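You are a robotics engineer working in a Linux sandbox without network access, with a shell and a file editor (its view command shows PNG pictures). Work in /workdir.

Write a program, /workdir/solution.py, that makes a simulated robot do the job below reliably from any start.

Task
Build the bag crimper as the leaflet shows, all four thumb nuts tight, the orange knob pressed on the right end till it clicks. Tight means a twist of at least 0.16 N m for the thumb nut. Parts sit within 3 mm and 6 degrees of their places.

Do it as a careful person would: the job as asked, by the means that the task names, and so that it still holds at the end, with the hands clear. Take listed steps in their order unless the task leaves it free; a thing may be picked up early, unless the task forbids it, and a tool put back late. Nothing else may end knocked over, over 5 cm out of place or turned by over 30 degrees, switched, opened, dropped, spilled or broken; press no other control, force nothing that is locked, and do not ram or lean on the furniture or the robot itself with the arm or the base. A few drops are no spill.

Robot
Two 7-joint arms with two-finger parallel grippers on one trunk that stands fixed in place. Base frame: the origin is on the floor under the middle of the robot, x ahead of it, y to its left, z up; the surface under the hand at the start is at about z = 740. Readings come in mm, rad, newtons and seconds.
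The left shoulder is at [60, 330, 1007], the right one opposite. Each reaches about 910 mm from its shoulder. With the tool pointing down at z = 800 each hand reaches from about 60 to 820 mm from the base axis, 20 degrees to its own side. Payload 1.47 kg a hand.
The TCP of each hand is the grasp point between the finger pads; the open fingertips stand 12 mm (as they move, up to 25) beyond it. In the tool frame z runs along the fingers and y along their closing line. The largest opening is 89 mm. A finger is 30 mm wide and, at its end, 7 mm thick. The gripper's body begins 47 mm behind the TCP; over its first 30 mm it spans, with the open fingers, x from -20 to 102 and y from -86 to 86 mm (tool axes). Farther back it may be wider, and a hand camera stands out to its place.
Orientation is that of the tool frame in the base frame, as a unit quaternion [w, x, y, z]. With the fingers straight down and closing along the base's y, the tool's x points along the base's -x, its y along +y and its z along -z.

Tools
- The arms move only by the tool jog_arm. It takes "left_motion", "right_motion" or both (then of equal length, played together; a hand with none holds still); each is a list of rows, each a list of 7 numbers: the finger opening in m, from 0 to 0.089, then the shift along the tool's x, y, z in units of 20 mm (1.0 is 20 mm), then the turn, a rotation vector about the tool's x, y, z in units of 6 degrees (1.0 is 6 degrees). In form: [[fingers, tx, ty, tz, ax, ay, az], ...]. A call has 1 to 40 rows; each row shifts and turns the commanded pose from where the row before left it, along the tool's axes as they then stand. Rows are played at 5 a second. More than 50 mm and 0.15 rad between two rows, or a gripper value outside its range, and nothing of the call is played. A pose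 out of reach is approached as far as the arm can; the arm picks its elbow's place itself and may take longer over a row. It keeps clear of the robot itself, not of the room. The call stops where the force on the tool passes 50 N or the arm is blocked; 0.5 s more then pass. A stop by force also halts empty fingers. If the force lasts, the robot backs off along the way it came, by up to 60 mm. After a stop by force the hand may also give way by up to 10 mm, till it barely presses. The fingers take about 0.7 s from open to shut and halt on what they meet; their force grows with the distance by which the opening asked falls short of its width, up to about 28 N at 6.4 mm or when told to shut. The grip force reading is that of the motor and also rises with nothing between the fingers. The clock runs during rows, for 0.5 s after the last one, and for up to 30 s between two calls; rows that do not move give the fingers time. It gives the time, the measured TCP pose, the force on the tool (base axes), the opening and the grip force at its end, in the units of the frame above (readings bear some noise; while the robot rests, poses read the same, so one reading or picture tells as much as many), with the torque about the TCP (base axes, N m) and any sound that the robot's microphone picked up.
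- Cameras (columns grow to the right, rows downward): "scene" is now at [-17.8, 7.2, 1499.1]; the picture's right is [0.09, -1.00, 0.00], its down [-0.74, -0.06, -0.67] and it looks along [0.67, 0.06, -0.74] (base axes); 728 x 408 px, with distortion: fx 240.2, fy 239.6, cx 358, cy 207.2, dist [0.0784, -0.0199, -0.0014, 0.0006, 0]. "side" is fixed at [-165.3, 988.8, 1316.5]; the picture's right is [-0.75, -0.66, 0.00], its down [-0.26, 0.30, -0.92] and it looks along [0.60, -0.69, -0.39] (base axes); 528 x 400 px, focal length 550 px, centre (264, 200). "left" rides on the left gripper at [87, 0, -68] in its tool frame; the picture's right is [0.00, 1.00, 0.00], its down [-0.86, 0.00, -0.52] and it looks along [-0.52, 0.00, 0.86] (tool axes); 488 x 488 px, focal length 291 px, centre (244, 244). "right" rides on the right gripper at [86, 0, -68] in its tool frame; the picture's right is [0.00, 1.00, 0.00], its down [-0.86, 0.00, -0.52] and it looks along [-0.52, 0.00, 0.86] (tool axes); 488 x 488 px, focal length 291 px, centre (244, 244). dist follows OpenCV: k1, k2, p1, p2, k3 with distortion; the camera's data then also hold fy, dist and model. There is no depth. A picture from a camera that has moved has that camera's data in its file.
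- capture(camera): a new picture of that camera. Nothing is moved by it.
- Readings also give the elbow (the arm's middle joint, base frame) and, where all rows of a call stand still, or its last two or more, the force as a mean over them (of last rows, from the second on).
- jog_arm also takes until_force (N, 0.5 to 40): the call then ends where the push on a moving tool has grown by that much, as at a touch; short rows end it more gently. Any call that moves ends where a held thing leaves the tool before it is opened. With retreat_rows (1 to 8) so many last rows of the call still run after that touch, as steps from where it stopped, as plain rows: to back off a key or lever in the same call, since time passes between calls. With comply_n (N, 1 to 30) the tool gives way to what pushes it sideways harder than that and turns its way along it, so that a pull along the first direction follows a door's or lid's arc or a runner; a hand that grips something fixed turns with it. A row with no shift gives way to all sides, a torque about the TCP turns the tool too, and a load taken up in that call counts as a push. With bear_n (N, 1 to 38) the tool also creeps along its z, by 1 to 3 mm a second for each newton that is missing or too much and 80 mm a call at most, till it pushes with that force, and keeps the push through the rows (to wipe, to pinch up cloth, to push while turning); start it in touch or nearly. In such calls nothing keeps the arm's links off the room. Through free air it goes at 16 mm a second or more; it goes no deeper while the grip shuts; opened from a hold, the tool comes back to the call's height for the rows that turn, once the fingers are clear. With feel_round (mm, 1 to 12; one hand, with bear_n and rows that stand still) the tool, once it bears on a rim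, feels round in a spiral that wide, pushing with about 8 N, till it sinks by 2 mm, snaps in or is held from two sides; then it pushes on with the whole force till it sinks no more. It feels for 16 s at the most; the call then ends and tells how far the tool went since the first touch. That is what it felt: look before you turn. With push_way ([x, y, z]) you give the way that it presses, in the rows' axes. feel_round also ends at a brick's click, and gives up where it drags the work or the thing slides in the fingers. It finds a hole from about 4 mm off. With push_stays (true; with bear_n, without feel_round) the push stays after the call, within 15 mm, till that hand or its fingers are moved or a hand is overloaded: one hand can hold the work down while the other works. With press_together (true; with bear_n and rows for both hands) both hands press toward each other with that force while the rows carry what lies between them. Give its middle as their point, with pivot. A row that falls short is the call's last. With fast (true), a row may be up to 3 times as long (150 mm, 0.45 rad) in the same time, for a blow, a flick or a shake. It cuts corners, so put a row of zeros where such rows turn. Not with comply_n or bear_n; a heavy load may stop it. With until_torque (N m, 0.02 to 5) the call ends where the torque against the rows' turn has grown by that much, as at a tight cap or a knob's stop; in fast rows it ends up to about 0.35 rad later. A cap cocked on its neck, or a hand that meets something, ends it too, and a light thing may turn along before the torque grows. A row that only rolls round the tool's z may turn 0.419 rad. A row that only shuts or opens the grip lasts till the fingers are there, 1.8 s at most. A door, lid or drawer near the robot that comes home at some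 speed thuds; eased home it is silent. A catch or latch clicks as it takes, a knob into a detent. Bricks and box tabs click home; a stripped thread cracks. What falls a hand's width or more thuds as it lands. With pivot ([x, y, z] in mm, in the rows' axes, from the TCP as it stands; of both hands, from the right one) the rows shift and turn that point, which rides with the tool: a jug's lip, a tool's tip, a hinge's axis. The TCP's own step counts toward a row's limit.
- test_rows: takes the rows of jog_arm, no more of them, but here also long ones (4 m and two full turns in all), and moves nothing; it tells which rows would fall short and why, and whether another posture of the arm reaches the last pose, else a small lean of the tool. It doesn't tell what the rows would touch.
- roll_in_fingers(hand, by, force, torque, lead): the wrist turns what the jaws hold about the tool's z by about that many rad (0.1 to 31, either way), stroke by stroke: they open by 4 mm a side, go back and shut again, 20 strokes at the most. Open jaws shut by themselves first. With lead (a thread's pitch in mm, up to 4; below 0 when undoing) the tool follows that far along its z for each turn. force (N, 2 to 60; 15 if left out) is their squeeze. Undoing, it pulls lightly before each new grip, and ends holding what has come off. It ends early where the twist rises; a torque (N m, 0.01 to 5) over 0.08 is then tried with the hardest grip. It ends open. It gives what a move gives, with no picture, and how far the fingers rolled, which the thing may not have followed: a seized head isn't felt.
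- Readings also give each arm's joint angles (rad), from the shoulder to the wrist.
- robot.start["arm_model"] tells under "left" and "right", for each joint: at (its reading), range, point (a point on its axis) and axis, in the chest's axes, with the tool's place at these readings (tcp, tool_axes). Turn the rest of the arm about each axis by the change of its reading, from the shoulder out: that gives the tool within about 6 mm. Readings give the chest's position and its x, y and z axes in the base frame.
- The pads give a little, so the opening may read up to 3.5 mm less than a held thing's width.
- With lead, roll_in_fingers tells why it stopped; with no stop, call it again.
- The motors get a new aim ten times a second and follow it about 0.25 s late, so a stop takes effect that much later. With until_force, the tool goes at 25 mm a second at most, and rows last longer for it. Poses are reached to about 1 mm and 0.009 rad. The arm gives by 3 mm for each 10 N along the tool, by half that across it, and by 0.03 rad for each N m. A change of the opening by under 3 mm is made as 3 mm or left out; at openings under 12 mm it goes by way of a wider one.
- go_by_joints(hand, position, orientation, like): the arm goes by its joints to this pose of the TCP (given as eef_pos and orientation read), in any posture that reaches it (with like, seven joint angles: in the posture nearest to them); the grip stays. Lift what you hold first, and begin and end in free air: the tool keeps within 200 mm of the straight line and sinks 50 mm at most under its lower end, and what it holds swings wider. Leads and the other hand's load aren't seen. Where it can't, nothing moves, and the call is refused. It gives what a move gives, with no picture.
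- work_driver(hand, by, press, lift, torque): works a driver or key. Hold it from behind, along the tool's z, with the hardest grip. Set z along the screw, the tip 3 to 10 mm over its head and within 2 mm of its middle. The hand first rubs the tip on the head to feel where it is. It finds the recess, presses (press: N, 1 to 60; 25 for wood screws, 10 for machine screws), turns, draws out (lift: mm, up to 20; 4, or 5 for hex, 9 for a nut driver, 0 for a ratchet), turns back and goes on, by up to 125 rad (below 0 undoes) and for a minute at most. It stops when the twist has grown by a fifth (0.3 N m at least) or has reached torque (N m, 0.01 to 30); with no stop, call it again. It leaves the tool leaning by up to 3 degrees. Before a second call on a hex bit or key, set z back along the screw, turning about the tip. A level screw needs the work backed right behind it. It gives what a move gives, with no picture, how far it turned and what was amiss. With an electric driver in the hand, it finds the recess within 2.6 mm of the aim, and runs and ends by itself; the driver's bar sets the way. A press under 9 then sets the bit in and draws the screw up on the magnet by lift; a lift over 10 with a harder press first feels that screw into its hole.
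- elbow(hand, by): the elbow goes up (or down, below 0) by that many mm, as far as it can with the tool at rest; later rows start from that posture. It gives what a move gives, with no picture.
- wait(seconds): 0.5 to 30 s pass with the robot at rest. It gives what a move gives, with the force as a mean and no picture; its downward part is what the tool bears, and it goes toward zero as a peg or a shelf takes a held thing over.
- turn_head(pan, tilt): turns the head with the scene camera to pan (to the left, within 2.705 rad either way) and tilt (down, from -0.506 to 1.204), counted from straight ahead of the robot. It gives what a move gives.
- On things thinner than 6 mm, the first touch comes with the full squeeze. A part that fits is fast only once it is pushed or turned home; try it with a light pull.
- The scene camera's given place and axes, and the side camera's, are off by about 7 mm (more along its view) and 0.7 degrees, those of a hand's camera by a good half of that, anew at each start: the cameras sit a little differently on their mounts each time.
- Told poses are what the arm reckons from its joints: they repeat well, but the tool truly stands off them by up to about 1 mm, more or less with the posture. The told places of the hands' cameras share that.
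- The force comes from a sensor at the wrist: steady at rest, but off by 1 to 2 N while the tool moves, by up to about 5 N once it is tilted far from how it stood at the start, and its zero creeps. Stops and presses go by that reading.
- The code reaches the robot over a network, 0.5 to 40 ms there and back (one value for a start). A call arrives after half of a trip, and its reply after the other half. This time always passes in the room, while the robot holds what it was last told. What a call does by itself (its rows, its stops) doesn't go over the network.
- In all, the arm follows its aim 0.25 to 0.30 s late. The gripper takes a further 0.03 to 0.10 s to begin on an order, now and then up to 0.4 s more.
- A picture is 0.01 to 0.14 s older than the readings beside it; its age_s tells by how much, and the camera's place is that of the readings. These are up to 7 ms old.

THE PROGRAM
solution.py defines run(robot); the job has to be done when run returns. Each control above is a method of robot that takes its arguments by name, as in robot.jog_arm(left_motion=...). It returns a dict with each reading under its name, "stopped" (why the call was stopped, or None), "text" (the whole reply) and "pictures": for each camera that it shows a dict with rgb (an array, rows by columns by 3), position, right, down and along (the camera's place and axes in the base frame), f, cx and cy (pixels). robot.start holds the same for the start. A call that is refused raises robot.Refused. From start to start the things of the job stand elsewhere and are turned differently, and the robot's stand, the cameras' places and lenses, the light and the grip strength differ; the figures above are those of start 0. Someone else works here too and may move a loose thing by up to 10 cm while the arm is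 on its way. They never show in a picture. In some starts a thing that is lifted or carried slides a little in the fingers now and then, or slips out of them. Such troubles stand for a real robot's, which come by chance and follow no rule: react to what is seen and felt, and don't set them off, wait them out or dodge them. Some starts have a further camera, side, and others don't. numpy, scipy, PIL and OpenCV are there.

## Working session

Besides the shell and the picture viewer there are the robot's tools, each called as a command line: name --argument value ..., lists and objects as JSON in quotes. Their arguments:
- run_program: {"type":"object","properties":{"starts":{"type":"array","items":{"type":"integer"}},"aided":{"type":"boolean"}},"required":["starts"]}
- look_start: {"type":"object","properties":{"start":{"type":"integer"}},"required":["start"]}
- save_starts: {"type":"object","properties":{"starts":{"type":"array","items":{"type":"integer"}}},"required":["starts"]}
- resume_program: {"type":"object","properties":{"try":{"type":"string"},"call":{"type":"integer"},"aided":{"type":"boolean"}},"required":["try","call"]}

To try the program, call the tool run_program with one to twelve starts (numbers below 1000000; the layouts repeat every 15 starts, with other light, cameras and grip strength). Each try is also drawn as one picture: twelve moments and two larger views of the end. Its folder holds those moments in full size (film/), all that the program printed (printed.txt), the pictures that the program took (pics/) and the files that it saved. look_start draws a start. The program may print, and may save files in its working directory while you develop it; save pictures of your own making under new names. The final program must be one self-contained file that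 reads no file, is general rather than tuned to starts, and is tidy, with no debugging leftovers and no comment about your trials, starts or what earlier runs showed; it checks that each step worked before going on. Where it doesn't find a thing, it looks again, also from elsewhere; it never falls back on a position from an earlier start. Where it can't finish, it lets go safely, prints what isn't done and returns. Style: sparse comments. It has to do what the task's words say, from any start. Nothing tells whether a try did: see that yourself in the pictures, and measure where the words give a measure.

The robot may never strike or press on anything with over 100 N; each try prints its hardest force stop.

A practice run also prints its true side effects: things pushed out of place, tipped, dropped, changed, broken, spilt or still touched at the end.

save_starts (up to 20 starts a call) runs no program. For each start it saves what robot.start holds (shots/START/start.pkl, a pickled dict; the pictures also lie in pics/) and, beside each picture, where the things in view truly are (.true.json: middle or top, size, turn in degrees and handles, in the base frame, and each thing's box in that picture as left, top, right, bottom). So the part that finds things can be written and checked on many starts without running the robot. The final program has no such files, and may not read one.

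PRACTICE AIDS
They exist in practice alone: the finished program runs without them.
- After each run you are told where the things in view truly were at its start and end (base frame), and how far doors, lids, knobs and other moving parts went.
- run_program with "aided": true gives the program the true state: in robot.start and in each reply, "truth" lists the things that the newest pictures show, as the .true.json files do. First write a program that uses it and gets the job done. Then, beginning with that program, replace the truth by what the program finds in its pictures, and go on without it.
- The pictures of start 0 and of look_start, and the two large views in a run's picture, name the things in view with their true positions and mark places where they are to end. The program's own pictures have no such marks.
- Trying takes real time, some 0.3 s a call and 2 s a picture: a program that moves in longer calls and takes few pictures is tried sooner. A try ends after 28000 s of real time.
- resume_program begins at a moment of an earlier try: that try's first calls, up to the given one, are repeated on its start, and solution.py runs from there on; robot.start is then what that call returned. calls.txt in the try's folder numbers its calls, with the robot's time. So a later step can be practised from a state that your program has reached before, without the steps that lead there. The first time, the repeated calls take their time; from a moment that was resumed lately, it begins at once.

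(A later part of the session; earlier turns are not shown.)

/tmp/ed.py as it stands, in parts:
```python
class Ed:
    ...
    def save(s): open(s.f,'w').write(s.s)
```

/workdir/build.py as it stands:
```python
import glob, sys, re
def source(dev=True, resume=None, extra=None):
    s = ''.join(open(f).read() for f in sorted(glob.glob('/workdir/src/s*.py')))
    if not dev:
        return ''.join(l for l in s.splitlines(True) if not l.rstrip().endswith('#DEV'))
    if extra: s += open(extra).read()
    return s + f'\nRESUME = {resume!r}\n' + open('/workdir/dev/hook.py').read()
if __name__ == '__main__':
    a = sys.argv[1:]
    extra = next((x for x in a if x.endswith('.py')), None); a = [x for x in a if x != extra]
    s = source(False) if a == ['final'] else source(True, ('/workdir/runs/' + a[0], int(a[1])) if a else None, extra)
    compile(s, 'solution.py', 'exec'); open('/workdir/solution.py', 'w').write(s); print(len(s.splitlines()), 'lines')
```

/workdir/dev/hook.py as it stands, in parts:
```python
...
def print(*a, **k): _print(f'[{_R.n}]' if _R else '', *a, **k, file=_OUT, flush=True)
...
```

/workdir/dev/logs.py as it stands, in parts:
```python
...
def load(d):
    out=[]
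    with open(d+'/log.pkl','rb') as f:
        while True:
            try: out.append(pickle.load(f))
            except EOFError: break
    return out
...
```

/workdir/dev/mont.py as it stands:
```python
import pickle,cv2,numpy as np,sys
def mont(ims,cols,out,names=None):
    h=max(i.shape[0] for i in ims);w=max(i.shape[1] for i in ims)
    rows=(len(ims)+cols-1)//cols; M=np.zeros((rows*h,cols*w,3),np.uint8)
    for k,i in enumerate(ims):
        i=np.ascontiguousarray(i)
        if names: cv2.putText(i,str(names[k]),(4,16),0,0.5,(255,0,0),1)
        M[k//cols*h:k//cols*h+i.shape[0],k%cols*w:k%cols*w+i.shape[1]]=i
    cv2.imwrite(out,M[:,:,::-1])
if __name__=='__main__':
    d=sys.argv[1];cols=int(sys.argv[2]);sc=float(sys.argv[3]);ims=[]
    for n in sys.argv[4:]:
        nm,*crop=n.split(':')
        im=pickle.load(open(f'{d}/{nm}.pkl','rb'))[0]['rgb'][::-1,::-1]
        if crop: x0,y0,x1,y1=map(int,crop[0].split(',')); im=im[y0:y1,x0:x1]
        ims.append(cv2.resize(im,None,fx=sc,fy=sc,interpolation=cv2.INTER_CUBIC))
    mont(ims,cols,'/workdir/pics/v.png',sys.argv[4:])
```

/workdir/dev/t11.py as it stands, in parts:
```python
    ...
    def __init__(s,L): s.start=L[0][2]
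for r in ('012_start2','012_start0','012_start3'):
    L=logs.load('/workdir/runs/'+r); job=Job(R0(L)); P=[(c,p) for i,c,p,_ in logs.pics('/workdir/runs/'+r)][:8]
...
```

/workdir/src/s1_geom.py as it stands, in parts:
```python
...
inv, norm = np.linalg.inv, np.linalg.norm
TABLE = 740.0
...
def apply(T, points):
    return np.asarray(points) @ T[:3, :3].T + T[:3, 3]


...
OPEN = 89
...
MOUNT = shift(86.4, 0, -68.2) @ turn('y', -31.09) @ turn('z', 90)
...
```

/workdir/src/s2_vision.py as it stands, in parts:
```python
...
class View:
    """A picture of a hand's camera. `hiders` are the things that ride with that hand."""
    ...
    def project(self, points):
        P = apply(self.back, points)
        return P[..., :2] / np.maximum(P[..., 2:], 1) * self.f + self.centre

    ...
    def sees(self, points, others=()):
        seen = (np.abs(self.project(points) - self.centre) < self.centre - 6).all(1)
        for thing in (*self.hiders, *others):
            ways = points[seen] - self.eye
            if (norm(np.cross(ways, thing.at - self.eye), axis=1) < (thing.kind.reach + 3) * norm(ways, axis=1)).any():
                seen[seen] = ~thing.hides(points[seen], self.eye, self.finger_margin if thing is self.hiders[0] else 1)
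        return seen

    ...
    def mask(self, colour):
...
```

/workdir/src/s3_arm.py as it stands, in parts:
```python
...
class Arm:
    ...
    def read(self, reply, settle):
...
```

```bash
cd /workdir && sed -n 1,330p src/s5_job.py
```

```text
# ---------------------------------------------------------------- the job

class Job:
    def __init__(self, robot):
        self.arms = [Arm(robot, 'left'), Arm(robot, 'right')]
        self.loose, self.fixed, self.placed, self.base = [], [], {}, None
        self.course = np.zeros((0, 3))
        self.top = self.spots = self.slot = None
        self.tumbled = set()

    # ---- keeping clear

    def things(self, without=None):
        return [t for t in (self.base, *self.fixed, *self.placed.values(), *self.loose) if t not in (None, without)]

    def room(self, points, enough, without=None):
        """Whether all these points are at least so far from everything on the table."""
        for thing in self.things(without):
            near = points[norm(points - thing.at, axis=1) < thing.kind.reach + enough]
            if len(near) and thing.distance(near).min() < enough:
                return False
        return True

    def hand_fits(self, tool, opening, gap):
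        points = apply(tool, hand_shape(opening)[1])
        return points[:, 2].min() > TABLE + 2 and self.room(points, gap)

    def posture(self, arm, tool):
        q = arm.solve(tool)
        return q if q is not None and self.room(arm.links(q), 60) else None

    def home(self, arm):
        return frame(arm.shoulder + (270, arm.side * 130, 10)) @ pointing(0)

    def swing_is_clear(self, arm, start, end):
        points = hand_shape(max(arm.opening, 10))[1][::5]
        if arm.load:
            points = np.vstack([points, apply(arm.load.pose, arm.load.kind.skin[::3])])
        return all(self.room(apply(arm.forward(q)[0], points), 10) and self.room(arm.links(q), 55)
                   for q in np.linspace(start, end, 14)[1:-1])

    def park(self, arm):
        if not arm.busy and norm((arm.aim - self.home(arm))[:3, 3]) > 20:
            self.travel(arm, self.home(arm), alone=False)

    def travel(self, arm, tool, alone=True):
        if alone:
            self.park(self.other(arm))
        q = arm.solve(tool)
        if q is None:
            raise Trouble('a pose is out of reach')
        middle = frame(arm.shoulder + (400, -arm.side * 150, 30)) @ pointing(0)
        if not self.swing_is_clear(arm, arm.q, q):
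            print('   via middle')  #DEV
            arm.swing(middle, arm.solve(middle))
        try:
            arm.swing(tool, q)
        except Trouble:
            print('   swing refused')  #DEV
            arm.swing(middle, arm.solve(middle))
            arm.swing(tool, q)

    def other(self, arm):
        return self.arms[arm is self.arms[0]]

    def rise(self, arm):
        clear = shift(z=24) @ arm.aim
        top = raised(arm.aim, max(arm.opening, 10), arm.load)
        if top[2, 3] > clear[2, 3]:
            arm.move(top, via=clear)
        elif top[2, 3] > arm.aim[2, 3] + 3:
            arm.move(top, 8)

    # ---- finding things

    def survey(self, shifted=0):
        """Pictures of the whole table from both hands."""
        pictures = []
        for arm, ys in zip(self.arms, ((370, 90), (-490, -200))):
            if arm.asked != OPEN:
                arm.grip(OPEN)
            for x, y, tilt in ((400, ys[0], 28), (400, ys[1], 28), (640, ys[1], 40), (640, ys[0], 40)):
                self.travel(arm, viewpoint(x, y + shifted, 1110, shifted / 4, tilt))
                pictures.append((arm, arm.picture()))
        return pictures

    def get_to_know(self):
        pictures = self.survey()
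        for arm in self.arms:
            arm.mount = calibrate([p for a, p in pictures if a is arm])
            print('mount', (inv(MOUNT) @ arm.mount)[:3, 3].round(1), rotation_between(np.eye(4), inv(MOUNT) @ arm.mount).round(2))  #DEV
        views = [View(p, OPEN, arm.mount) for arm, p in pictures]
        self.map_table(views)
        self.find_base(views)
        self.find_leaflet()
        self.discover(views, [PINK, DRIVE])
        rollers = [self.candidates(kind)[0] for kind in (PINK, DRIVE)]
        middle = (rollers[0].at + rollers[1].at) / 2
        self.fixed.append(Thing(RACK, frame((*middle[:2], TABLE)) @ turn('z', heading(rollers[0].pose))))
        self.notice(views)

    def map_table(self, views):
        grid = np.stack(np.meshgrid(np.arange(100, 1000, 20), np.arange(-800, 800, 20), TABLE), -1).reshape(80, 45, 3)
        points, bare = grid.reshape(-1, 3), np.zeros(80 * 45, np.uint8)
        for view in views:
            seen = view.sees(points)
            x, y = np.int32(view.project(points[seen])).T
            bare[seen] |= np.uint8(view.mask('table')[y, x])
        bare = cv2.morphologyEx(bare.reshape(80, 45), cv2.MORPH_OPEN, np.ones((3, 3)))
        patches = cv2.connectedComponents(bare)[1]
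        top = np.argwhere(patches == np.bincount(patches[patches > 0], minlength=2).argmax())[:, ::-1]
        top = cv2.fillConvexPoly(bare * 0, cv2.convexHull(np.int32(top)), 1)
        self.top, inner = grid[cv2.dilate(top, None) > 0], cv2.erode(top, np.ones((9, 9))) > 0
        reach = np.array([norm((grid - arm.shoulder)[..., :2], axis=2) for arm in self.arms]).min(0)
        self.spots = grid[inner & (reach < 650) & (reach > 300) & (grid[..., 0] > 300)]

    def find_base(self, views):
        found = [t for view in views for t in detect(BASE, [view], self.fixed, BASE.rests, self.top, 1)]
        if not found:
            raise Trouble('the base was not found')
        fits = [fit(BASE, t.pose, views, ON_TABLE, (6, 4, 3)) for t in found]
        self.set_base(max(fits, key=lambda f: f.share * f.count).pose)

    def set_base(self, pose):
        self.base = self.base or Thing(BASE, pose)
        self.base.pose = pose
        for slot, thing in self.placed.items():
            thing.pose = pose @ slot.pose

    def find_leaflet(self):
        arm = self.arms[1]
        for yaw in (0, 25, -25):
            views = []
            for dy, z in ((0, 1080), (50, 1130)):
                self.travel(arm, viewpoint(540, self.base.at[1] + dy, z, yaw, 62))
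                views.append(arm.look())
            leaflet = find_leaflet(*views)
            if leaflet:
                self.fixed.append(leaflet)
                return

    def missing(self, kind):
        return kind.count - sum(t.kind is kind for t in self.things() + [arm.load for arm in self.arms if arm.load])

    def discover(self, views, kinds):
        for kind in kinds:
            if self.missing(kind) > 0:
                rests = kind.rests if kind in self.tumbled else kind.rests[:1]
                self.loose += detect(kind, views, self.things(), rests, self.top, self.missing(kind))
            if self.missing(kind) > 0 and kind in self.tumbled:
                self.discover_on_base(views, kind)

    def discover_on_base(self, views, kind):
        if self.slot and self.slot.kind is kind:
            match = best_of(self.along_slot(self.slot, view) for view in views)
            if match.share > LIKELY:
                self.loose.append(Thing(kind, match.pose))
                return
        plate = apply(self.base.pose, BASE.body[0].corners * 1.3)
        others = self.things(self.base)
        self.loose += detect(kind, views, others, kind.rests, plate, self.missing(kind), TABLE + PLATE_TOP)

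    def along_slot(self, slot, view):
        """The best match for a part that is in its slot or has stuck on the way there."""
        others, best = self.things(self.placed.get(slot)), NO_MATCH
        for height in np.arange(0, slot.depth + 4, 4):
            match = judge(slot.kind, self.base.pose @ shift(z=height) @ slot.pose, view, others, (1, 1, 3, 1, 1, 1))
            best = best_of([best, match])
            if height == 0 and match.share > SURE:
                break
        return best

    def notice(self, views, wanted=None):
        """Brings the list of loose parts up to date with new pictures. The wanted part must show in them."""
        for thing in list(self.loose):
            kind, others = thing.kind, self.things(thing)
            skin = apply(thing.pose, kind.skin)
            showing = [view for view in views if thing is wanted or view.sees(skin, others).mean() > 0.7]
            match = best_of(judge(kind, thing.pose, view, others) for view in showing)
            if thing is wanted and kind in self.tumbled:
                floor = skin[:, 2].min() if skin[:, 2].min() > TABLE + 12 else TABLE
                rival = locate(kind, views[0], views[0].project(thing.at), kind.rests, others, floor)
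                if rival.weight > match.weight + 8 and norm(rival.pose[:3, 3] - thing.at) < 20:
                    match = rival
            if match.share > LIKELY - 0.05:
                thing.pose = long_end_ahead(match.pose, showing) if kind is DRIVE else match.pose
            elif thing is wanted or any(view.coloured(kind, thing.pose, others, 'table').mean() > 0.7 for view in showing):
                print('   lost', kind.name, thing.at.round(), round(match.share, 2))  #DEV
                self.loose.remove(thing)
        self.discover(views, KINDS[1:])
        for view in views: SHOW(self, view)  #DEV

    def search(self, kind, found):
        """Looks over the whole table, from other places each time, till found() holds."""
        for shifted in (0, 80, -80):
            if not found():
                self.notice([View(picture, OPEN, arm.mount) for arm, picture in self.survey(shifted)])
                if not found():
                    self.tumbled.add(kind)

    def candidates(self, kind):
        def lying():
            return [t for t in self.loose if t.kind is kind]
        self.search(kind, lying)
        if not lying():
            raise Trouble(f'no {kind.name} was found')
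        return lying()

    # ---- taking and setting down

    def takes(self, things):
        """The ways to take any of these parts that nothing blocks, best first."""
        options = [(cost + awkwardness(arm, tool), arm, thing, tool, width)
                   for thing in things for cost, tool, width in grips(thing) for arm in self.arms]
        for _, arm, thing, tool, width in sorted(options, key=lambda o: o[0]):
            yield Take(self, arm, thing, tool, width)

    def take(self, take):
        """Picks a part up after a close look. Tells whether it was still there."""
        arm, thing = take.arm, take.thing
        self.travel(arm, raised(take.tool, take.width))
        self.notice([arm.look()], thing)
        if thing not in self.loose:
            return False
        tool = thing.pose @ inv(take.load.pose)
        if norm(rotation_between(tool, take.tool)) > 20:
            return False
        opening = self.opening_for(tool, take.width)
        if opening is None:
            return False
        print(' take', arm.name, thing.kind.name, thing.at.round(), 'slant', round(slant(tool)), 'open', opening, 'load', take.load.at.round(1))  #DEV
        arm.move(shift(z=35) @ tool, opening=opening)
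        if arm.move(tool, 5, until_force=8) and arm.pose[2, 3] > tool[2, 3] + 4:
            raise Trouble(f'the fingers met something at the {thing.kind.name}')
        arm.grip(0)
        if not take.width - 4 < arm.opening < take.width + 3:
            raise Trouble(f'the {thing.kind.name} is not between the pads')
        self.loose.remove(thing)
        arm.load = take.load
        self.rise(arm)
        return True

    def opening_for(self, tool, width):
        for margin, gap in ((12, 4), (7, 4), (4.5, 2.5)):
            opening = min(OPEN, width + 2 * margin)
            if self.hand_fits(tool, opening, gap):
                return opening
        return None

    def check_load(self, arm):
        """Measures how the part sits in the fingers."""
        view, load = arm.look(), arm.load
        axes, view.finger_margin = view.tool @ frame(load.at), 0.4
        pose, share, _ = fit(load.kind, view.tool @ load.pose, [view], AS_TAKEN, (8, 5, 3, 2, 1.5), axes=axes)
        first = share  #DEV
        for dx, dz, pitch in itertools.product((0, -5, 5), (0, 5, 10), (0, -14, 14)):
            if share > SURE - 0.05:
                break
            guess = axes @ shift(dx, 0, dz) @ turn('y', pitch) @ inv(axes) @ view.tool @ load.pose
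            slid = fit(load.kind, guess, [view], SLID, (9, 5, 3, 2, 1.5), axes=axes)
            if slid[1] > share + 0.1 and slid[2] > 25:
                pose, share, _ = slid
        if share > 0.55:
            change = inv(axes) @ pose @ inv(load.pose) @ frame(load.at)  #DEV
            print('   load', round(first, 2), round(share, 2), 'change', change[:3, 3].round(1), rotation_between(np.eye(4), change).round(1), 'open', arm.opening)  #DEV
            load.pose = inv(view.tool) @ pose
        else: print('   load not fitted', round(share, 2))  #DEV
        view.finger_margin = 2.5
        view.hiders.append(Thing(load.kind, view.tool @ load.pose))
        SHOW(self, view)  #DEV
        return view

    def set_downs(self, arm, load, origin, without=None):
        """Poses of the tool and of the part that set a held part down on a free spot, upright if it can be."""
        kind = load.kind
        origin = HANDOVER if kind is KNOB and not len(self.course) else origin
        spots = self.spots[np.argsort(norm(self.spots - origin, axis=1) + norm(self.spots - self.base.at, axis=1) / 2)]
        spots = (s for s in spots if swept(self.course, s[None, :2]).min(initial=999) > kind.reach + 30
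                 and self.room(s[None] + (0, 0, 5), kind.reach + 22, without)
                 and self.base.distance(s[None] + (0, 0, 5))[0] > kind.reach + 50)
        spots = list(itertools.islice(spots, 0, 120, 3))
        for rest in kind.rests:
            tools = [rest @ A @ inv(load.pose) for A in symmetries(kind)]
            tool = min(tools, key=slant)
            if slant(tool) > 62 or apply(tool, hand_shape(load.width)[1])[:, 2].min() < 1:
                continue
            for spot in spots:
                turns = [frame(spot) @ turn('z', yaw) for yaw in range(0, 360, 45)]
                for T in sorted(turns, key=lambda T: awkwardness(arm, T @ tool))[:4]:
                    if (self.hand_fits(shift(z=2) @ T @ tool, load.width + 10, 4) and self.posture(arm, T @ tool) is not None
                            and self.posture(arm, raised(T @ tool, load.width, load)) is not None):
                        yield T @ tool, rest

    def set_down(self, arm):
        self.check_load(arm)
        load = arm.load
        tool, _ = next(self.set_downs(arm, load, arm.pose[:3, 3]), (None, None))
        if tool is None:
            raise Trouble(f'there is no place to set the {load.kind.name} down')
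        print(' set down', load.kind.name, (tool @ load.pose)[:3, 3].round(), 'slant', round(slant(tool)))  #DEV
        self.travel(arm, raised(tool, load.width, load))
        arm.move(shift(z=12) @ tool)
        arm.move(shift(z=-3) @ tool, 2, until_force=3)
        self.loose.append(Thing(load.kind, tool @ load.pose))
        self.let_go(arm, 10)

    def let_go(self, arm, slack):
        opening, arm.load = min(OPEN, arm.opening + slack), None
        arm.grip(opening)
        self.rise(arm)

    def shift_aside(self, things):
        """Moves one of these parts to a free spot near the robot, turning it towards upright."""
        plans = []
        for take in self.takes(things):
            if take.possible():
                _, rest = next(self.set_downs(take.arm, take.load, take.thing.at, take.thing), (None, None))
                if rest is not None:
                    plans.append(([rest is r for r in take.thing.kind.rests].index(True), len(plans), take))
                    if plans[-1][0] == 0 or len(plans) > 30:
                        break
        if not plans:
            raise Trouble(f'the {things[0].kind.name} cannot be reached')
        take = min(plans)[2]
        if self.take(take):
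            self.set_down(take.arm)

    # ---- bringing the base within reach
```

```bash
cd /workdir && sed -n 331,640p src/s5_job.py; cat dev/hook.py; cat dev/env.py
```

```text
    def base_state(self):
        return np.array([[*self.base.at[:2], np.radians(heading(self.base.pose))]])

    def plan_pulls(self):
        """Two pulls that bring the base nearest to the bench: the first of them, and the parts in its way."""
        random, n = np.random.default_rng(0), 20000
        studs = np.array(STUDS, float)[random.integers(4, size=(2, n))]
        ways = turned(np.stack([random.uniform(15, 170, (2, n)), np.zeros((2, n))], -1), random.uniform(0, 7, (2, n)))
        ways[1, ::3] = 0
        first = drag(self.base_state().repeat(n, 0), studs[0], ways[0])
        courses = np.concatenate([first, drag(first[:, -1], studs[1], ways[1])], 1)
        cost = (5 * off_bench(courses[:, -1], self.arms) + 0.2 * norm(ways, axis=2).sum(0) + 20 * ways[1].any(1)
                + 0.2 * off_bench(first[:, -1], self.arms))
        things = [t for t in self.things(self.base) if t not in self.placed.values()]
        outlines = [footprint(t) for t in things]
        plans = []
        for i in np.argsort(cost)[:300]:
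            hit = [t for t, points in zip(things, outlines) if swept(courses[i], points).min() < 14]
            plans.append((cost[i] + sum(500 if t in self.fixed else 45 for t in hit), i, hit))
        _, i, hit = min(plans)
        self.course = courses[i]
        print(' pulls', studs[:, i].tolist(), ways[:, i].round().tolist(), 'end', courses[i, -1].round(2), [t.kind.name for t in hit if t in self.loose], len(hit))  #DEV
        return studs[0, i], ways[0, i], [t for t in hit if t in self.loose]

    def pull(self, stud, way):
        point = self.base.pose @ shift(*stud, STUD_TOP - 13)
        for tilt, arm, yaw in itertools.product((0, 20, 35, 50), self.arms[::1 if point[1, 3] > 0 else -1], (0, 40, -40)):
            d = point[:3, 3] - arm.shoulder
            tool = pinch(point[:3, 3], np.degrees(np.arctan2(d[1], d[0])) + yaw, tilt, 8, TABLE)
            poses = [T @ U for T in (UPRIGHT, shift(*way)) for U in (tool, raised(tool, 30))]
            if self.hand_fits(tool, 30, 3) and all(self.posture(arm, T) is not None for T in poses):
                break
        else:
            raise Trouble('the base is out of reach')
        self.travel(arm, raised(tool, 30))
        before = self.base.pose
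        self.check_base(arm.look())
        if norm((self.base.pose - before)[:3, 3]) > 10:
            return
        tool = frame(apply(self.base.pose, (*stud, 0)) - apply(before, (*stud, 0))) @ tool
        arm.move(shift(z=30) @ tool, opening=30)
        if arm.move(tool, 5, until_force=8):
            raise Trouble('the fingers met something at a stud')
        arm.grip(0)
        arm.move(shift(*way) @ tool, 8)
        print('   pulled', arm.name, tilt, arm.force, arm.torque, arm.opening, (arm.aim - arm.pose)[:3, 3].round(1))  #DEV
        arm.move(arm.pose)
        self.let_go(arm, 22)
        x, y, angle = self.course[7]
        self.set_base(shift(x, y, TABLE) @ turn('z', np.degrees(angle)))
        self.check_base(arm.look())
        print('   base', self.base.at.round(), round(heading(self.base.pose)), 'expected', round(x), round(y), round(np.degrees(angle)))  #DEV

    def check_base(self, view):
        """Measures where the base stands, searching for it if it is not where it was."""
        others = [t for t in self.things(self.base) if t not in self.placed.values()]
        best = NO_MATCH
        for dx, dy, yaw in [(0, 0, 0), *itertools.product((0, -16, 16), (0, -16, 16), (0, -9, 9))]:
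            guess = frame((*self.base.at[:2], TABLE)) @ turn('z', heading(self.base.pose) + yaw) @ shift(dx, dy)
            parts = [Thing(slot.kind, guess @ slot.pose) for slot in self.placed]
            radii = (6, 4, 2.5, 1.5, 1.5) if best is NO_MATCH else (16, 10, 6, 4, 2.5, 1.5, 1.5)
            best = best_of([judge(BASE, guess, view, others + parts, BASE_PLAY, radii), best])
            if best.share > SURE - 0.05:
                break
        print('   base fit', round(best.share, 2), best.count, best.pose[:3, 3].round(1), rotation_between(turn('z', heading(best.pose)), best.pose)[:2].round(2), round(heading(best.pose), 2))  #DEV
        if best.share > 0.62:
            self.set_base(best.pose)
        else:
            self.find_base([View(picture, OPEN, arm.mount) for arm, picture in self.survey()])
        SHOW(self, view)  #DEV

    def bring_base(self):
        for _ in range(30):
            if off_bench(self.base_state(), self.arms, 18)[0] == 0:
                self.course = np.zeros((0, 3))
                return
            stud, way, in_the_way = self.plan_pulls()
            self.attempt(self.shift_aside, in_the_way) if in_the_way else self.attempt(self.pull, stud, way)
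        raise Trouble('the base could not be brought within reach')

    # ---- assembling

    def seating(self, arm, slot, load):
        """How the held part is to lie in its slot and how far short of it to let go, or None."""
        options = [(self.base.pose @ slot.held @ A @ inv(load.pose), A) for A in symmetries(slot.kind)]
        options = [(tool, A) for tool, A in options if slant(tool) < slot.tilt + 7 and abs(tool[2, 1]) < 0.17]
        for drop in slot.drops:
            for tool, A in sorted(options, key=lambda o: awkwardness(arm, o[0]) + slant(o[0]) / 4):
                if (self.hand_fits(shift(z=drop) @ tool, load.width + 5, 1.5) and self.posture(arm, tool) is not None
                        and self.posture(arm, raised(tool, load.width, load)) is not None):
                    return A, drop
        return None

    def fetch(self, slot):
        """Gets a part into a hand that can put it in this slot."""
        for _ in range(6):
            things = self.candidates(slot.kind)
            take = next((t for t in self.takes(things) if slant(t.tool) < slot.tilt + 1 and t.possible()
                         and self.seating(t.arm, slot, t.load)), None)
            if take is None:
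                self.shift_aside(things)
            elif self.take(take):
                return take.arm
        raise Trouble(f'the {slot.kind.name} could not be picked up')

    def hover(self, arm, slot, out):
        """Brings the held part to `out` from its slot. Gives the tool's pose with the part home, and the drop."""
        load, seating = arm.load, self.seating(arm, slot, arm.load)
        if seating is None:
            raise Trouble(f'the {slot} cannot be reached')

        def before():
            return self.base.pose @ out @ slot.held @ seating[0] @ inv(load.pose)
        self.travel(arm, raised(before(), load.width, load))
        self.check_base(self.check_load(arm))
        for _ in range(3):
            arm.move(arm.adjusted(before()))
            self.check_base(self.check_load(arm))
            print('   off', (before() - arm.pose)[:3, 3].round(1), rotation_between(arm.pose, before()).round(1), 'drop', seating[1])  #DEV
            if norm((before() - arm.pose)[:3, 3]) < 4:
                return before(), seating[1]
        raise Trouble(f'the {slot} could not be lined up')

    def insert(self, arm, slot):
        above, drop = self.hover(arm, slot, shift(z=slot.depth + 8))
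        seat, goal = above[2, 3] - slot.depth - 8, drop or -3

        def height():
            return arm.pose[2, 3] - seat
        aim = arm.adjusted(above)
        stopped = arm.move(shift(z=max(goal - slot.depth, -21) - 8) @ aim, 2, via=aim, until_force=5)
        for _ in range(4):
            if height() < drop + 3.5 and (stopped or height() < goal + 1.5):
                print('   down', arm.force, round(height(), 1))  #DEV
                return
            if stopped:
                print('   caught at', round(height(), 1), 'of', slot.depth)  #DEV
                stopped = arm.play(arm.still(2), bear_n=8, feel_round=4) or height() < drop + 3.5
                print('   felt', (arm.pose - above)[:2, 3].round(1), round(height(), 1), arm.force, SAY(arm))  #DEV
            elif height() > drop + 12:
                stopped = arm.move(shift(z=drop + 5 - height()) @ arm.aim, 5, until_force=8)
            if not stopped:
                stopped = arm.move(shift(z=goal - height()) @ arm.aim, 2 if height() < 20 else 5, until_force=4)
        raise Trouble(f'the {slot} did not go in')

    def lay_in(self, arm, slot):
        """Lays a roller in its grooves, midway between the bearings so that the next ones pass its ends."""
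        self.insert(arm, slot)
        for _ in range(3):
            self.check_base(self.check_load(arm))
            off = (inv(self.base.pose) @ arm.pose @ arm.load.pose)[0, 3]
            print('   roller off', round(off, 1))  #DEV
            if abs(off) < 0.9:
                return
            aim = frame(self.base.pose[:3, 0] * -off) @ arm.aim
            arm.move(aim, 2, via=shift(z=3) @ aim, until_force=4)

    def screw_on(self, arm, slot):
        above, _ = self.hover(arm, slot, shift(z=slot.depth + 8))
        aim = arm.adjusted(above)
        arm.move(shift(z=-14) @ aim, 2, via=aim, until_force=4)
        print('   on stud', (arm.pose - above)[:3, 3].round(1), arm.force)  #DEV
        arm.load = None
        for _ in range(4):
            stopped = arm.call('roll_in_fingers', hand=arm.name, by=31, lead=PITCH, torque=0.25)
            print('   rolled', (arm.pose - above)[:3, 3].round(1), arm.force, arm.torque, stopped, SAY(arm))  #DEV
            if stopped:
                break
        arm.asked = arm.opening

    def hold_down(self, arm):
        """Takes hold of the bridge, so that the base stays put."""
        bridge = next(t for t in self.placed.values() if t.kind is BRIDGE)
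        for _, tool, width in sorted(grips(bridge), key=lambda g: g[0]):
            away = (tool[:3, 0] @ self.base.pose[:3, 0]) < -0.5
            if away and self.hand_fits(tool, width + 14, 2) and self.posture(arm, tool) is not None:
                break
        else:
            raise Trouble('the base cannot be held')
        self.travel(arm, raised(tool, width))
        on_base = inv(self.base.pose) @ tool
        self.check_base(arm.look())
        tool = self.base.pose @ on_base
        arm.move(shift(z=30) @ tool, opening=width + 14)
        if arm.move(tool, 5, until_force=8) and arm.pose[2, 3] > tool[2, 3] + 4:
            raise Trouble('the fingers met something at the bridge')
        arm.grip(0)
        arm.busy = True

    def press_on(self, arm, slot):
        self.hold_down(self.other(arm))
        before, _ = self.hover(arm, slot, shift(x=slot.depth + 12))
        inward = -self.base.pose[:3, 0]
        aim = arm.adjusted(before)
        arm.move(frame(inward * 32) @ aim, 2, via=aim, until_force=5)
        print('   touch', (arm.pose - before)[:3, 3].round(1), arm.force, SAY(arm))  #DEV
        arm.play(arm.still(2), bear_n=30, feel_round=3, push_way=(inward @ arm.aim[:3, :3]).tolist())
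        print('   pressed', (arm.pose - before)[:3, 3].round(1), arm.force, SAY(arm))  #DEV
        self.check_load(arm)
        arm.load = None
        arm.grip(60)
        arm.move(frame(inward * -20) @ arm.aim)

    def release(self, arm):
        arm.busy = False
        self.let_go(arm, 5)

    def clear_base(self, slot):
        """Takes stray parts off the base, unless one has come to rest in this slot."""
        for _ in range(6):
            strays = [t for t in self.loose if swept(self.base_state(), footprint(t)).min() == 0]
            for thing in strays:
                if thing.kind is slot.kind not in (NUT, KNOB) and slot.holds(inv(self.base.pose) @ thing.pose):
                    self.loose.remove(thing)
                    self.placed[slot] = thing
                    return
            if not strays:
                return
            self.shift_aside(strays)
        raise Trouble('the base could not be cleared')

    def verify(self, slot, view):
        self.check_base(view)
        match = self.along_slot(slot, view)
        print('   seated', round(match.share, 2), match.count, (inv(self.base.pose) @ match.pose - slot.pose)[:3, 3].round(1))  #DEV
        if match.share > LIKELY:
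            pose = long_end_ahead(match.pose, [view]) if slot.kind is DRIVE else match.pose
            if not slot.holds(inv(self.base.pose) @ pose):
                del self.placed[slot]
                self.loose.append(Thing(slot.kind, pose))
                raise Trouble(f'the {slot} does not sit right')

    def install(self, slot):
        print('SLOT', slot)  #DEV
        self.slot = slot
        self.clear_base(slot)
        if slot in self.placed:
            return
        self.bring_base()
        arm = self.fetch(slot)
        way = {DRIVE: self.lay_in, PINK: self.lay_in, NUT: self.screw_on, KNOB: self.press_on}.get(slot.kind, self.insert)
        way(arm, slot)
        for hand in (arm, self.other(arm)):
            if hand is arm or hand.busy:
                self.release(hand)
        self.placed[slot] = Thing(slot.kind, self.base.pose @ slot.pose)
        view = arm.look()
        if slot.kind in (NUT, KNOB):  #DEV
            print('   seated', self.along_slot(slot, view)[1:], (inv(self.base.pose) @ self.along_slot(slot, view).pose - slot.pose)[:3, 3].round(1)); return  #DEV
        self.verify(slot, view)

    def recover(self):
        """Frees both hands and finds what may have fallen."""
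        for arm in sorted(self.arms, key=lambda arm: arm.busy):
            if arm.load:
                self.rise(arm)
            elif arm.busy or norm((arm.aim - self.home(arm))[:3, 3]) > 20:
                self.release(arm)
                arm.grip(OPEN)
                self.notice([arm.look()])
        for arm in self.arms:
            if arm.load:
                self.set_down(arm)

    def attempt(self, step, *arguments):
        """Runs a step; if it goes wrong, tidies up. Tells whether it worked."""
        for job in (lambda: step(*arguments), self.recover, self.recover, self.recover):
            try:
                job()
                return job != self.recover
            except Trouble as trouble:
                print(trouble)
                self.tumbled |= {kind for kind in KINDS if self.missing(kind) > 0}
        raise Trouble('the hands could not be freed')

    def build(self):
        self.get_to_know()
        for slot in SLOTS:
            if not any(self.attempt(self.install, slot) for _ in range(3)):
                raise Trouble(f'the {slot} is not in place')
        for arm in self.arms:
            self.park(arm)


AS_TAKEN = (1.2, 0.2, 1.2, 0.1, 1, 0.3)
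SLID = (10, 0.2, 10, 0.1, 10, 0.3)
BASE_PLAY = (30, 30, 1, 0.2, 0.2, 20)
PITCH = 1.25


class Take:
    def __init__(self, job, arm, thing, tool, width):
        self.job, self.arm, self.thing, self.tool, self.width = job, arm, thing, tool, width
        self.load = Thing(thing.kind, inv(tool) @ thing.pose, width)

    def possible(self):
        job, arm = self.job, self.arm
        return (arm.solve(self.tool) is not None and job.opening_for(self.tool, self.width) is not None
                and job.posture(arm, self.tool) is not None
                and job.posture(arm, raised(self.tool, self.width, self.load)) is not None)


def run(robot):
    job = Job(robot)
    try:
        job.build()
    except Trouble as trouble:
        print('Not done:', trouble)


# ================= dev only
import pickle as _pk, time as _time, os as _os, traceback as _tb
np.set_printoptions(suppress=True, linewidth=200)
_SHOWN = []
def SHOW(job, view):
    pass
class _End(BaseException): pass
class _Rec:
    def __init__(s, robot, replay=(), live=True):
        s.r = robot; s.replay = list(replay); s.live = live; s.n = 0; s.t = 0
        s.start = s.replay[0][2] if s.replay else robot.start
        s.Refused = robot.Refused
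        s.f = open('log.pkl' if live else _os.devnull, 'wb'); _pk.dump(('start', {}, s.start), s.f)
    def __getattr__(s, name):
        def call(**kw):
            s.n += 1
            if s.n < len(s.replay):
                nm, _, r = s.replay[s.n]
                if nm != name: print('REPLAY DIVERGED at', s.n, nm, name); raise _End()
            elif not s.live: print('REPLAY END; next', name); raise _End()
            else:
                try: r = getattr(s.r, name)(**kw)
                except s.Refused as e: r = 'refused: ' + str(e)
            _pk.dump((name, kw, r), s.f); s.f.flush()
            if isinstance(r, str): raise s.Refused(r)
            s.t = r.get('t', s.t)
            return r
        return call
_print = print
_R = None
_OUT = None
def print(*a, **k): _print(f'[{_R.n}]' if _R else '', *a, **k, file=_OUT, flush=True)
_run = run
def run(robot, replay=(), live=True):
    global _R, _OUT
    if live: _OUT = open('dev.txt', 'w')
    if RESUME and live:
        replay = []
        with open(RESUME[0] + '/log.pkl', 'rb') as f:
            for _ in range(RESUME[1] + 1): replay.append(_pk.load(f))
    _R = _Rec(robot, replay, live); t0 = _time.time(); c0 = _time.process_time()
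    try: _run(_R)
    except _End: pass
    except Exception: print(_tb.format_exc()[-1200:])
    print('END sim', _R.t, 'real', round(_time.time() - t0), 'cpu', round(_time.process_time() - c0))
    if live: _print(''.join(l[:110].rstrip() + '\n' for l in open('dev.txt').readlines()[-3:]))
def SAY(arm):
    return ' | '.join(l for l in arm.text.splitlines() if not l.startswith(('left_', 'right_', 'chest', 'head')) and 'joints allow' not in l)[:400]
import sys,time; sys.path[:0]=['/workdir','/workdir/dev']
import build, logs
from mont import mont
exec(compile(build.source(),'sol','exec'))
import pickle,glob
def data(pat):
    return [d for f in sorted(glob.glob(f'/workdir/data/{pat}.pkl')) for d in pickle.load(open(f,'rb'))]
def view_of(d): return View(d['pic'],max(d['opening'],10),d['mount'])
KIND={k.name:k for k in KINDS}
def draw(view,things,k=1,box=None,gamma=1,others=()):
    im=cv2.resize(np.uint8(255*(view.image/255)**gamma),None,fx=k,fy=k,interpolation=cv2.INTER_CUBIC)
    for t in things:
        for u in view.outline(t.kind,t.pose,[o for o in [*things,*others] if o is not t])[1]:
            x,y=np.int32(np.round((u+.5)*k-.5)); im[y:y+2,x:x+2]=(0,255,0)
    if box: x0,y0,x1,y1=[int(v*k) for v in box]; im=im[y0:y1,x0:x1]
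    return im
def drawfit(view,kind,pose,k=3,box=None,gamma=1,others=()):
    im=draw(view,[],k,None,gamma)
    _,px,nm=view.outline(kind,pose,others); off,con=view.search(px,nm,1.5)
    for u,o,c in zip(px,off,con):
        x,y=np.int32(np.round((u+.5)*k-.5)); im[y:y+2,x:x+2]=(0,255,0) if abs(o)<.9 and c>4 else (255,0,0) if c>4 else (0,80,255)
    if box: x0,y0,x1,y1=[int(v*k) for v in box]; im=im[y0:y1,x0:x1]
    return im
```

```bash
cd /workdir && cat dev/replay.py dev/mkdata.py dev/mont.py dev/logs.py && ls shots | head -30 && cat > dev/t12.py <<'EOF'
exec(open('/workdir/dev/env.py').read())
ims=[]
for run in ('012_start0','012_start3'):
    L=[]
    with open(f'/workdir/runs/{run}/log.pkl','rb') as f:
        for i in range(60):
            try: L.append(pickle.load(f))
            except EOFError: break
    pics=[(kw['camera'],r['pictures'][kw['camera']]) for n,kw,r in L if n=='capture'][:8]
    views=[View(p,OPEN,MOUNT) for c,p in pics]
    # ortho mosaic
    g=np.stack(np.meshgrid(np.arange(1100,0,-4),np.arange(900,-900,-4),TABLE,indexing='ij'),-1)[:,:,0]
    P=g.reshape(-1,3); acc=np.zeros((len(P),3)); best=np.full(len(P),1e9); yes=np.zeros(len(P)); tot=np.zeros(len(P))
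    for v in views:
        s=v.sees(P)&(apply(v.back,P)[:,2]>60); x,y=np.int32(v.project(P[s])).T
        d=norm(P[s]-v.eye,axis=1); idx=np.where(s)[0]; b=d<best[idx]
        acc[idx[b]]=v.image[y[b],x[b]]; best[idx[b]]=d[b]
        yes[idx]+=v.mask('table')[y,x]; tot[idx]+=1
    im=np.uint8(acc.reshape(g.shape)); m=np.uint8(255*(yes/np.maximum(tot,1)).reshape(g.shape[:2]))
    ims+= [im,np.dstack([m]*3)]
from PIL import Image
Image.fromarray(np.vstack([np.hstack(ims[:2]),np.hstack(ims[2:])])).save('/workdir/pics/v.png')
EOF
python dev/t12.py
```

```text
"""python dev/replay.py RUN [calls to show as n or n:x0,y0,x1,y1:k ...]"""
import sys; sys.path[:0]=['/workdir','/workdir/dev']
import build, logs, mont as _m
_a=sys.argv[1:]; _extra=next((x for x in _a if x.endswith('.py')),None); _a=[x for x in _a if x!=_extra]
exec(compile(build.source(extra=_extra),'sol','exec'))
_want={int(a.split(':')[0]):a.split(':')[1:] for a in _a[1:]}; _ims={}
def draw(view,things,k=1,box=None):
    im=cv2.resize(np.uint8(view.image),None,fx=k,fy=k,interpolation=cv2.INTER_CUBIC)
    hid=view.hiders
    for t in things+hid[1:]:
        view.hiders=[h for h in hid if h is not t]
        for u in view.outline(t.kind,t.pose,[o for o in things if o is not t])[1]:
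            x,y=np.int32(np.round((u+.5)*k-.5)); im[y:y+2,x:x+2]=(0,255,0) if t in things else (255,255,0)
    view.hiders=hid
    if box: x0,y0,x1,y1=[int(int(v)*k) for v in box.split(',')]; im=im[y0:y1,x0:x1]
    return im
def SHOW(job,view):
    n=getattr(view,'n',_R.n)
    if n in _want:
        o=_want[n]; _ims[n]=draw(view,job.things(),float(o[1]) if len(o)>1 else 1,o[0] if o else None)
class _Robot:
    class Refused(Exception): pass
_L=logs.load('/workdir/runs/'+_a[0])
if _want: _L=_L[:max(_want)+1]
run(_Robot,_L,False)
if _ims: _m.mont(list(_ims.values()),min(3,len(_ims)),'/workdir/pics/v.png',list(_ims))
"""python dev/mkdata.py RUN: replays with the run's own solution.py, saves the state at each look"""
import sys,pickle,io,contextlib; sys.path[:0]=['/workdir','/workdir/dev']
import logs
name=sys.argv[1]
exec(compile(open(f'/workdir/runs/{name}/solution.py').read(),'sol','exec'))
D=[]; _J=[]
_i=Job.__init__
def _init(s,r): _J.append(s); _i(s,r)
Job.__init__=_init
_l=Arm.look
def _look(arm):
    job=_J[0]; v=_l(arm)
    D.append(dict(n=_R.n,arm=arm.name,opening=arm.opening,mount=arm.mount,load=arm.load and (arm.load.kind.name,arm.load.pose.copy()),
      base=job.base.pose.copy(),placed=[str(s) for s in job.placed],loose=[(t.kind.name,t.pose.copy()) for t in job.loose]))
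    return v
Arm.look=_look
class _Robot:
    class Refused(Exception): pass
L=logs.load('/workdir/runs/'+name)
with contextlib.redirect_stdout(io.StringIO()): run(_Robot,L,False)
for d in D: d['pic']=L[d['n']][2]['pictures'][d['arm']]; d['truth']=L[d['n']][2].get('truth'); d['run']=name
pickle.dump(D,open(f'/workdir/data/{name}.pkl','wb')); print(name,len(D))
import pickle,cv2,numpy as np,sys
def mont(ims,cols,out,names=None):
    h=max(i.shape[0] for i in ims);w=max(i.shape[1] for i in ims)
    rows=(len(ims)+cols-1)//cols; M=np.zeros((rows*h,cols*w,3),np.uint8)
    for k,i in enumerate(ims):
        i=np.ascontiguousarray(i)
        if names: cv2.putText(i,str(names[k]),(4,16),0,0.5,(255,0,0),1)
        M[k//cols*h:k//cols*h+i.shape[0],k%cols*w:k%cols*w+i.shape[1]]=i
    cv2.imwrite(out,M[:,:,::-1])
if __name__=='__main__':
    d=sys.argv[1];cols=int(sys.argv[2]);sc=float(sys.argv[3]);ims=[]
    for n in sys.argv[4:]:
        nm,*crop=n.split(':')
        im=pickle.load(open(f'{d}/{nm}.pkl','rb'))[0]['rgb'][::-1,::-1]
        if crop: x0,y0,x1,y1=map(int,crop[0].split(',')); im=im[y0:y1,x0:x1]
        ims.append(cv2.resize(im,None,fx=sc,fy=sc,interpolation=cv2.INTER_CUBIC))
    mont(ims,cols,'/workdir/pics/v.png',sys.argv[4:])
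import pickle
def load(d):
    out=[]
    with open(d+'/log.pkl','rb') as f:
        while True:
            try: out.append(pickle.load(f))
            except EOFError: break
    return out
def pics(d):
    return [(i,kw['camera'],r['pictures'][kw['camera']],r) for i,(n,kw,r) in enumerate(load(d)) if n=='capture']
0
1
10
11
12
13
14
2
3
4
5
6
7
8
9
```

View /workdir/pics/v.png

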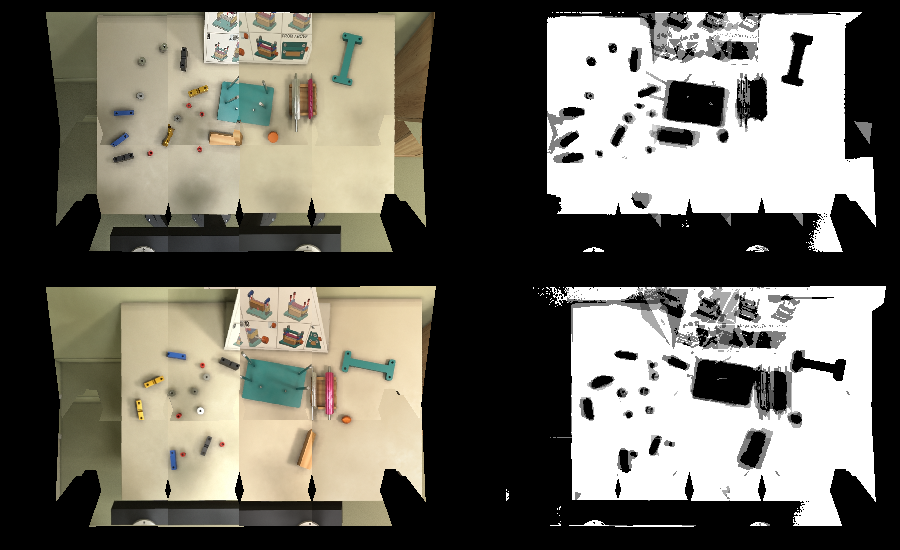

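```bash
cd /workdir && cat > dev/t13.py <<'EOF'
exec(open('/workdir/dev/env.py').read())
def edge(views, start, outward):
    along = np.cross(outward, (0, 0, 1))
    out=[]
    for d in range(0, 700, 5):
        line = start + d * outward + np.outer(np.arange(-250, 251, 20), along)
        steps = []
        for view in views:
            seen = line[view.sees(line + 12 * outward) & view.sees(line - 12 * outward)]
            a, b = (view.image[tuple(np.int32(view.project(seen + s * outward)).T[::-1])] for s in (-12, 12))
            steps += list(norm(a - b, axis=1) / norm(a + b, axis=1))
        out.append(np.median(steps) if len(steps)>8 else -0.001)
    return np.array(out)
for run in ('012_start0','012_start1','012_start2','012_start3','012_start5','012_start13','011_start9','008_start14','006_start7'):
    L=[]
    with open(f'/workdir/runs/{run}/log.pkl','rb') as f:
        for i in range(60):
            try: L.append(pickle.load(f))
            except EOFError: break
    pics=[(kw['camera'],r['pictures'][kw['camera']]) for n,kw,r in L if n=='capture'][:8]
    views=[View(p,OPEN,MOUNT) for c,p in pics]
    print(run)
    for st,o in (((560,200,TABLE),(0,1,0)),((560,-400,TABLE),(0,-1,0)),((450,-100,TABLE),(-1,0,0)),((800,-100,TABLE),(1,0,0))):
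        e=edge(views,np.array(st),np.array(o)); i=np.argmax(e>0.025)
        print('  ',(np.array(st)+5*i*np.array(o))[:2],'before',e[:max(1,i-2)].max().round(3),e[max(0,i-2):i+8].round(3))
EOF
python dev/t13.py
```

```text
 012_start0
    [560. 370.] before 0.019 [0.019 0.025 0.029 0.033 0.034 0.033 0.031 0.034 0.034 0.037]
    [ 560. -665.] before 0.011 [0.009 0.011 0.281 0.42  0.422 0.421 0.41  0.043 0.02  0.02 ]
    [ 260. -100.] before 0.013 [0.008 0.017 0.175 0.341 0.352 0.364 0.36  0.143 0.031 0.023]
    [ 820. -100.] before 0.015 [0.014 0.021 0.033 0.048 0.085 0.079 0.054 0.055 0.096 0.146]
 012_start1
    [560. 200.] before 0.026 [0.026 0.024 0.017 0.017 0.016 0.014 0.012 0.011]
    [ 560. -400.] before 0.025 [0.025 0.018 0.02  0.017 0.015 0.013 0.007 0.006]
    [ 380. -100.] before 0.02 [0.018 0.022 0.026 0.026 0.024 0.024 0.021 0.022 0.018 0.016]
    [ 800. -100.] before 0.142 [0.142 0.136 0.139 0.128 0.144 0.086 0.095 0.117]
 012_start2
    [560. 455.] before 0.018 [0.014 0.015 0.151 0.446 0.44  0.423 0.415 0.055 0.053 0.064]
    [ 560. -720.] before 0.014 [0.004 0.021 0.405 0.413 0.41  0.414 0.211 0.016 0.022 0.023]
    [ 260. -100.] before 0.022 [0.007 0.006 0.221 0.355 0.358 0.344 0.348 0.119 0.027 0.025]
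    [ 800. -100.] before 0.034 [0.034 0.102 0.141 0.19  0.206 0.079 0.066 0.053]
 012_start3
    [560. 200.] before 0.029 [0.029 0.027 0.025 0.021 0.017 0.013 0.02  0.027]
    [ 560. -400.] before 0.107 [0.107 0.026 0.029 0.039 0.04  0.04  0.054 0.042]
    [ 210. -100.] before 0.02 [0.006 0.01  0.079 0.833 0.831 0.821 0.8   0.623 0.176 0.167]
    [ 800. -100.] before 0.083 [0.083 0.107 0.103 0.142 0.107 0.078 0.066 0.083]
 012_start5
    [560. 565.] before 0.019 [0.006 0.005 0.152 0.321 0.321 0.32  0.307 0.055 0.017 0.014]
    [ 560. -615.] before 0.01 [0.008 0.01  0.027 0.443 0.448 0.457 0.444 0.397 0.028 0.047]
    [ 265. -100.] before 0.017 [0.01  0.023 0.135 0.148 0.302 0.293 0.262 0.088 0.039 0.035]
    [ 800. -100.] before 0.033 [0.033 0.012 0.018 0.022 0.022 0.04  0.058 0.07 ]
 012_start13
    [560. 455.] before 0.022 [0.015 0.01  0.425 0.405 0.401 0.383 0.353 0.024 0.034 0.038]
    [ 560. -400.] before 0.028 [0.028 0.032 0.024 0.021 0.016 0.013 0.011 0.01 ]
    [ 445. -100.] before 0.025 [0.025 0.029 0.024 0.026 0.028 0.019 0.019 0.017 0.014]
    [ 800. -100.] before 0.089 [0.089 0.125 0.15  0.155 0.118 0.133 0.088 0.099]
 011_start9
    [560. 335.] before 0.019 [0.017 0.022 0.033 0.034 0.025 0.027 0.035 0.029 0.023 0.021]
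    [ 560. -665.] before 0.013 [0.01  0.009 0.144 0.437 0.424 0.41  0.425 0.082 0.025 0.027]
    [ 450. -100.] before 0.027 [0.027 0.029 0.03  0.02  0.019 0.022 0.021 0.018]
    [ 800. -100.] before 0.091 [0.091 0.118 0.164 0.106 0.103 0.108 0.148 0.107]
 008_start14
    [560. 355.] before 0.011 [0.004 0.004 0.337 0.351 0.339 0.356 0.325 0.02  0.017 0.016]
    [ 560. -410.] before 0.017 [0.017 0.017 0.027 0.052 0.092 0.083 0.069 0.069 0.056 0.053]
    [ 205. -100.] before 0.013 [0.007 0.014 0.078 0.814 0.813 0.8   0.769 0.65  0.116 0.11 ]
    [ 800. -100.] before 0.188 [0.188 0.187 0.166 0.212 0.222 0.151 0.169 0.129]
 006_start7
    [560. 455.] before 0.022 [0.021 0.015 0.392 0.397 0.388 0.382 0.352 0.033 0.04  0.043]
    [ 560. -715.] before 0.017 [0.004 0.009 0.426 0.416 0.411 0.419 0.444 0.029 0.037 0.027]
    [ 450. -100.] before 0.027 [0.027 0.02  0.023 0.024 0.03  0.028 0.02  0.033]
    [ 800. -100.] before 0.134 [0.134 0.115 0.126 0.116 0.108 0.106 0.088 0.127]
```

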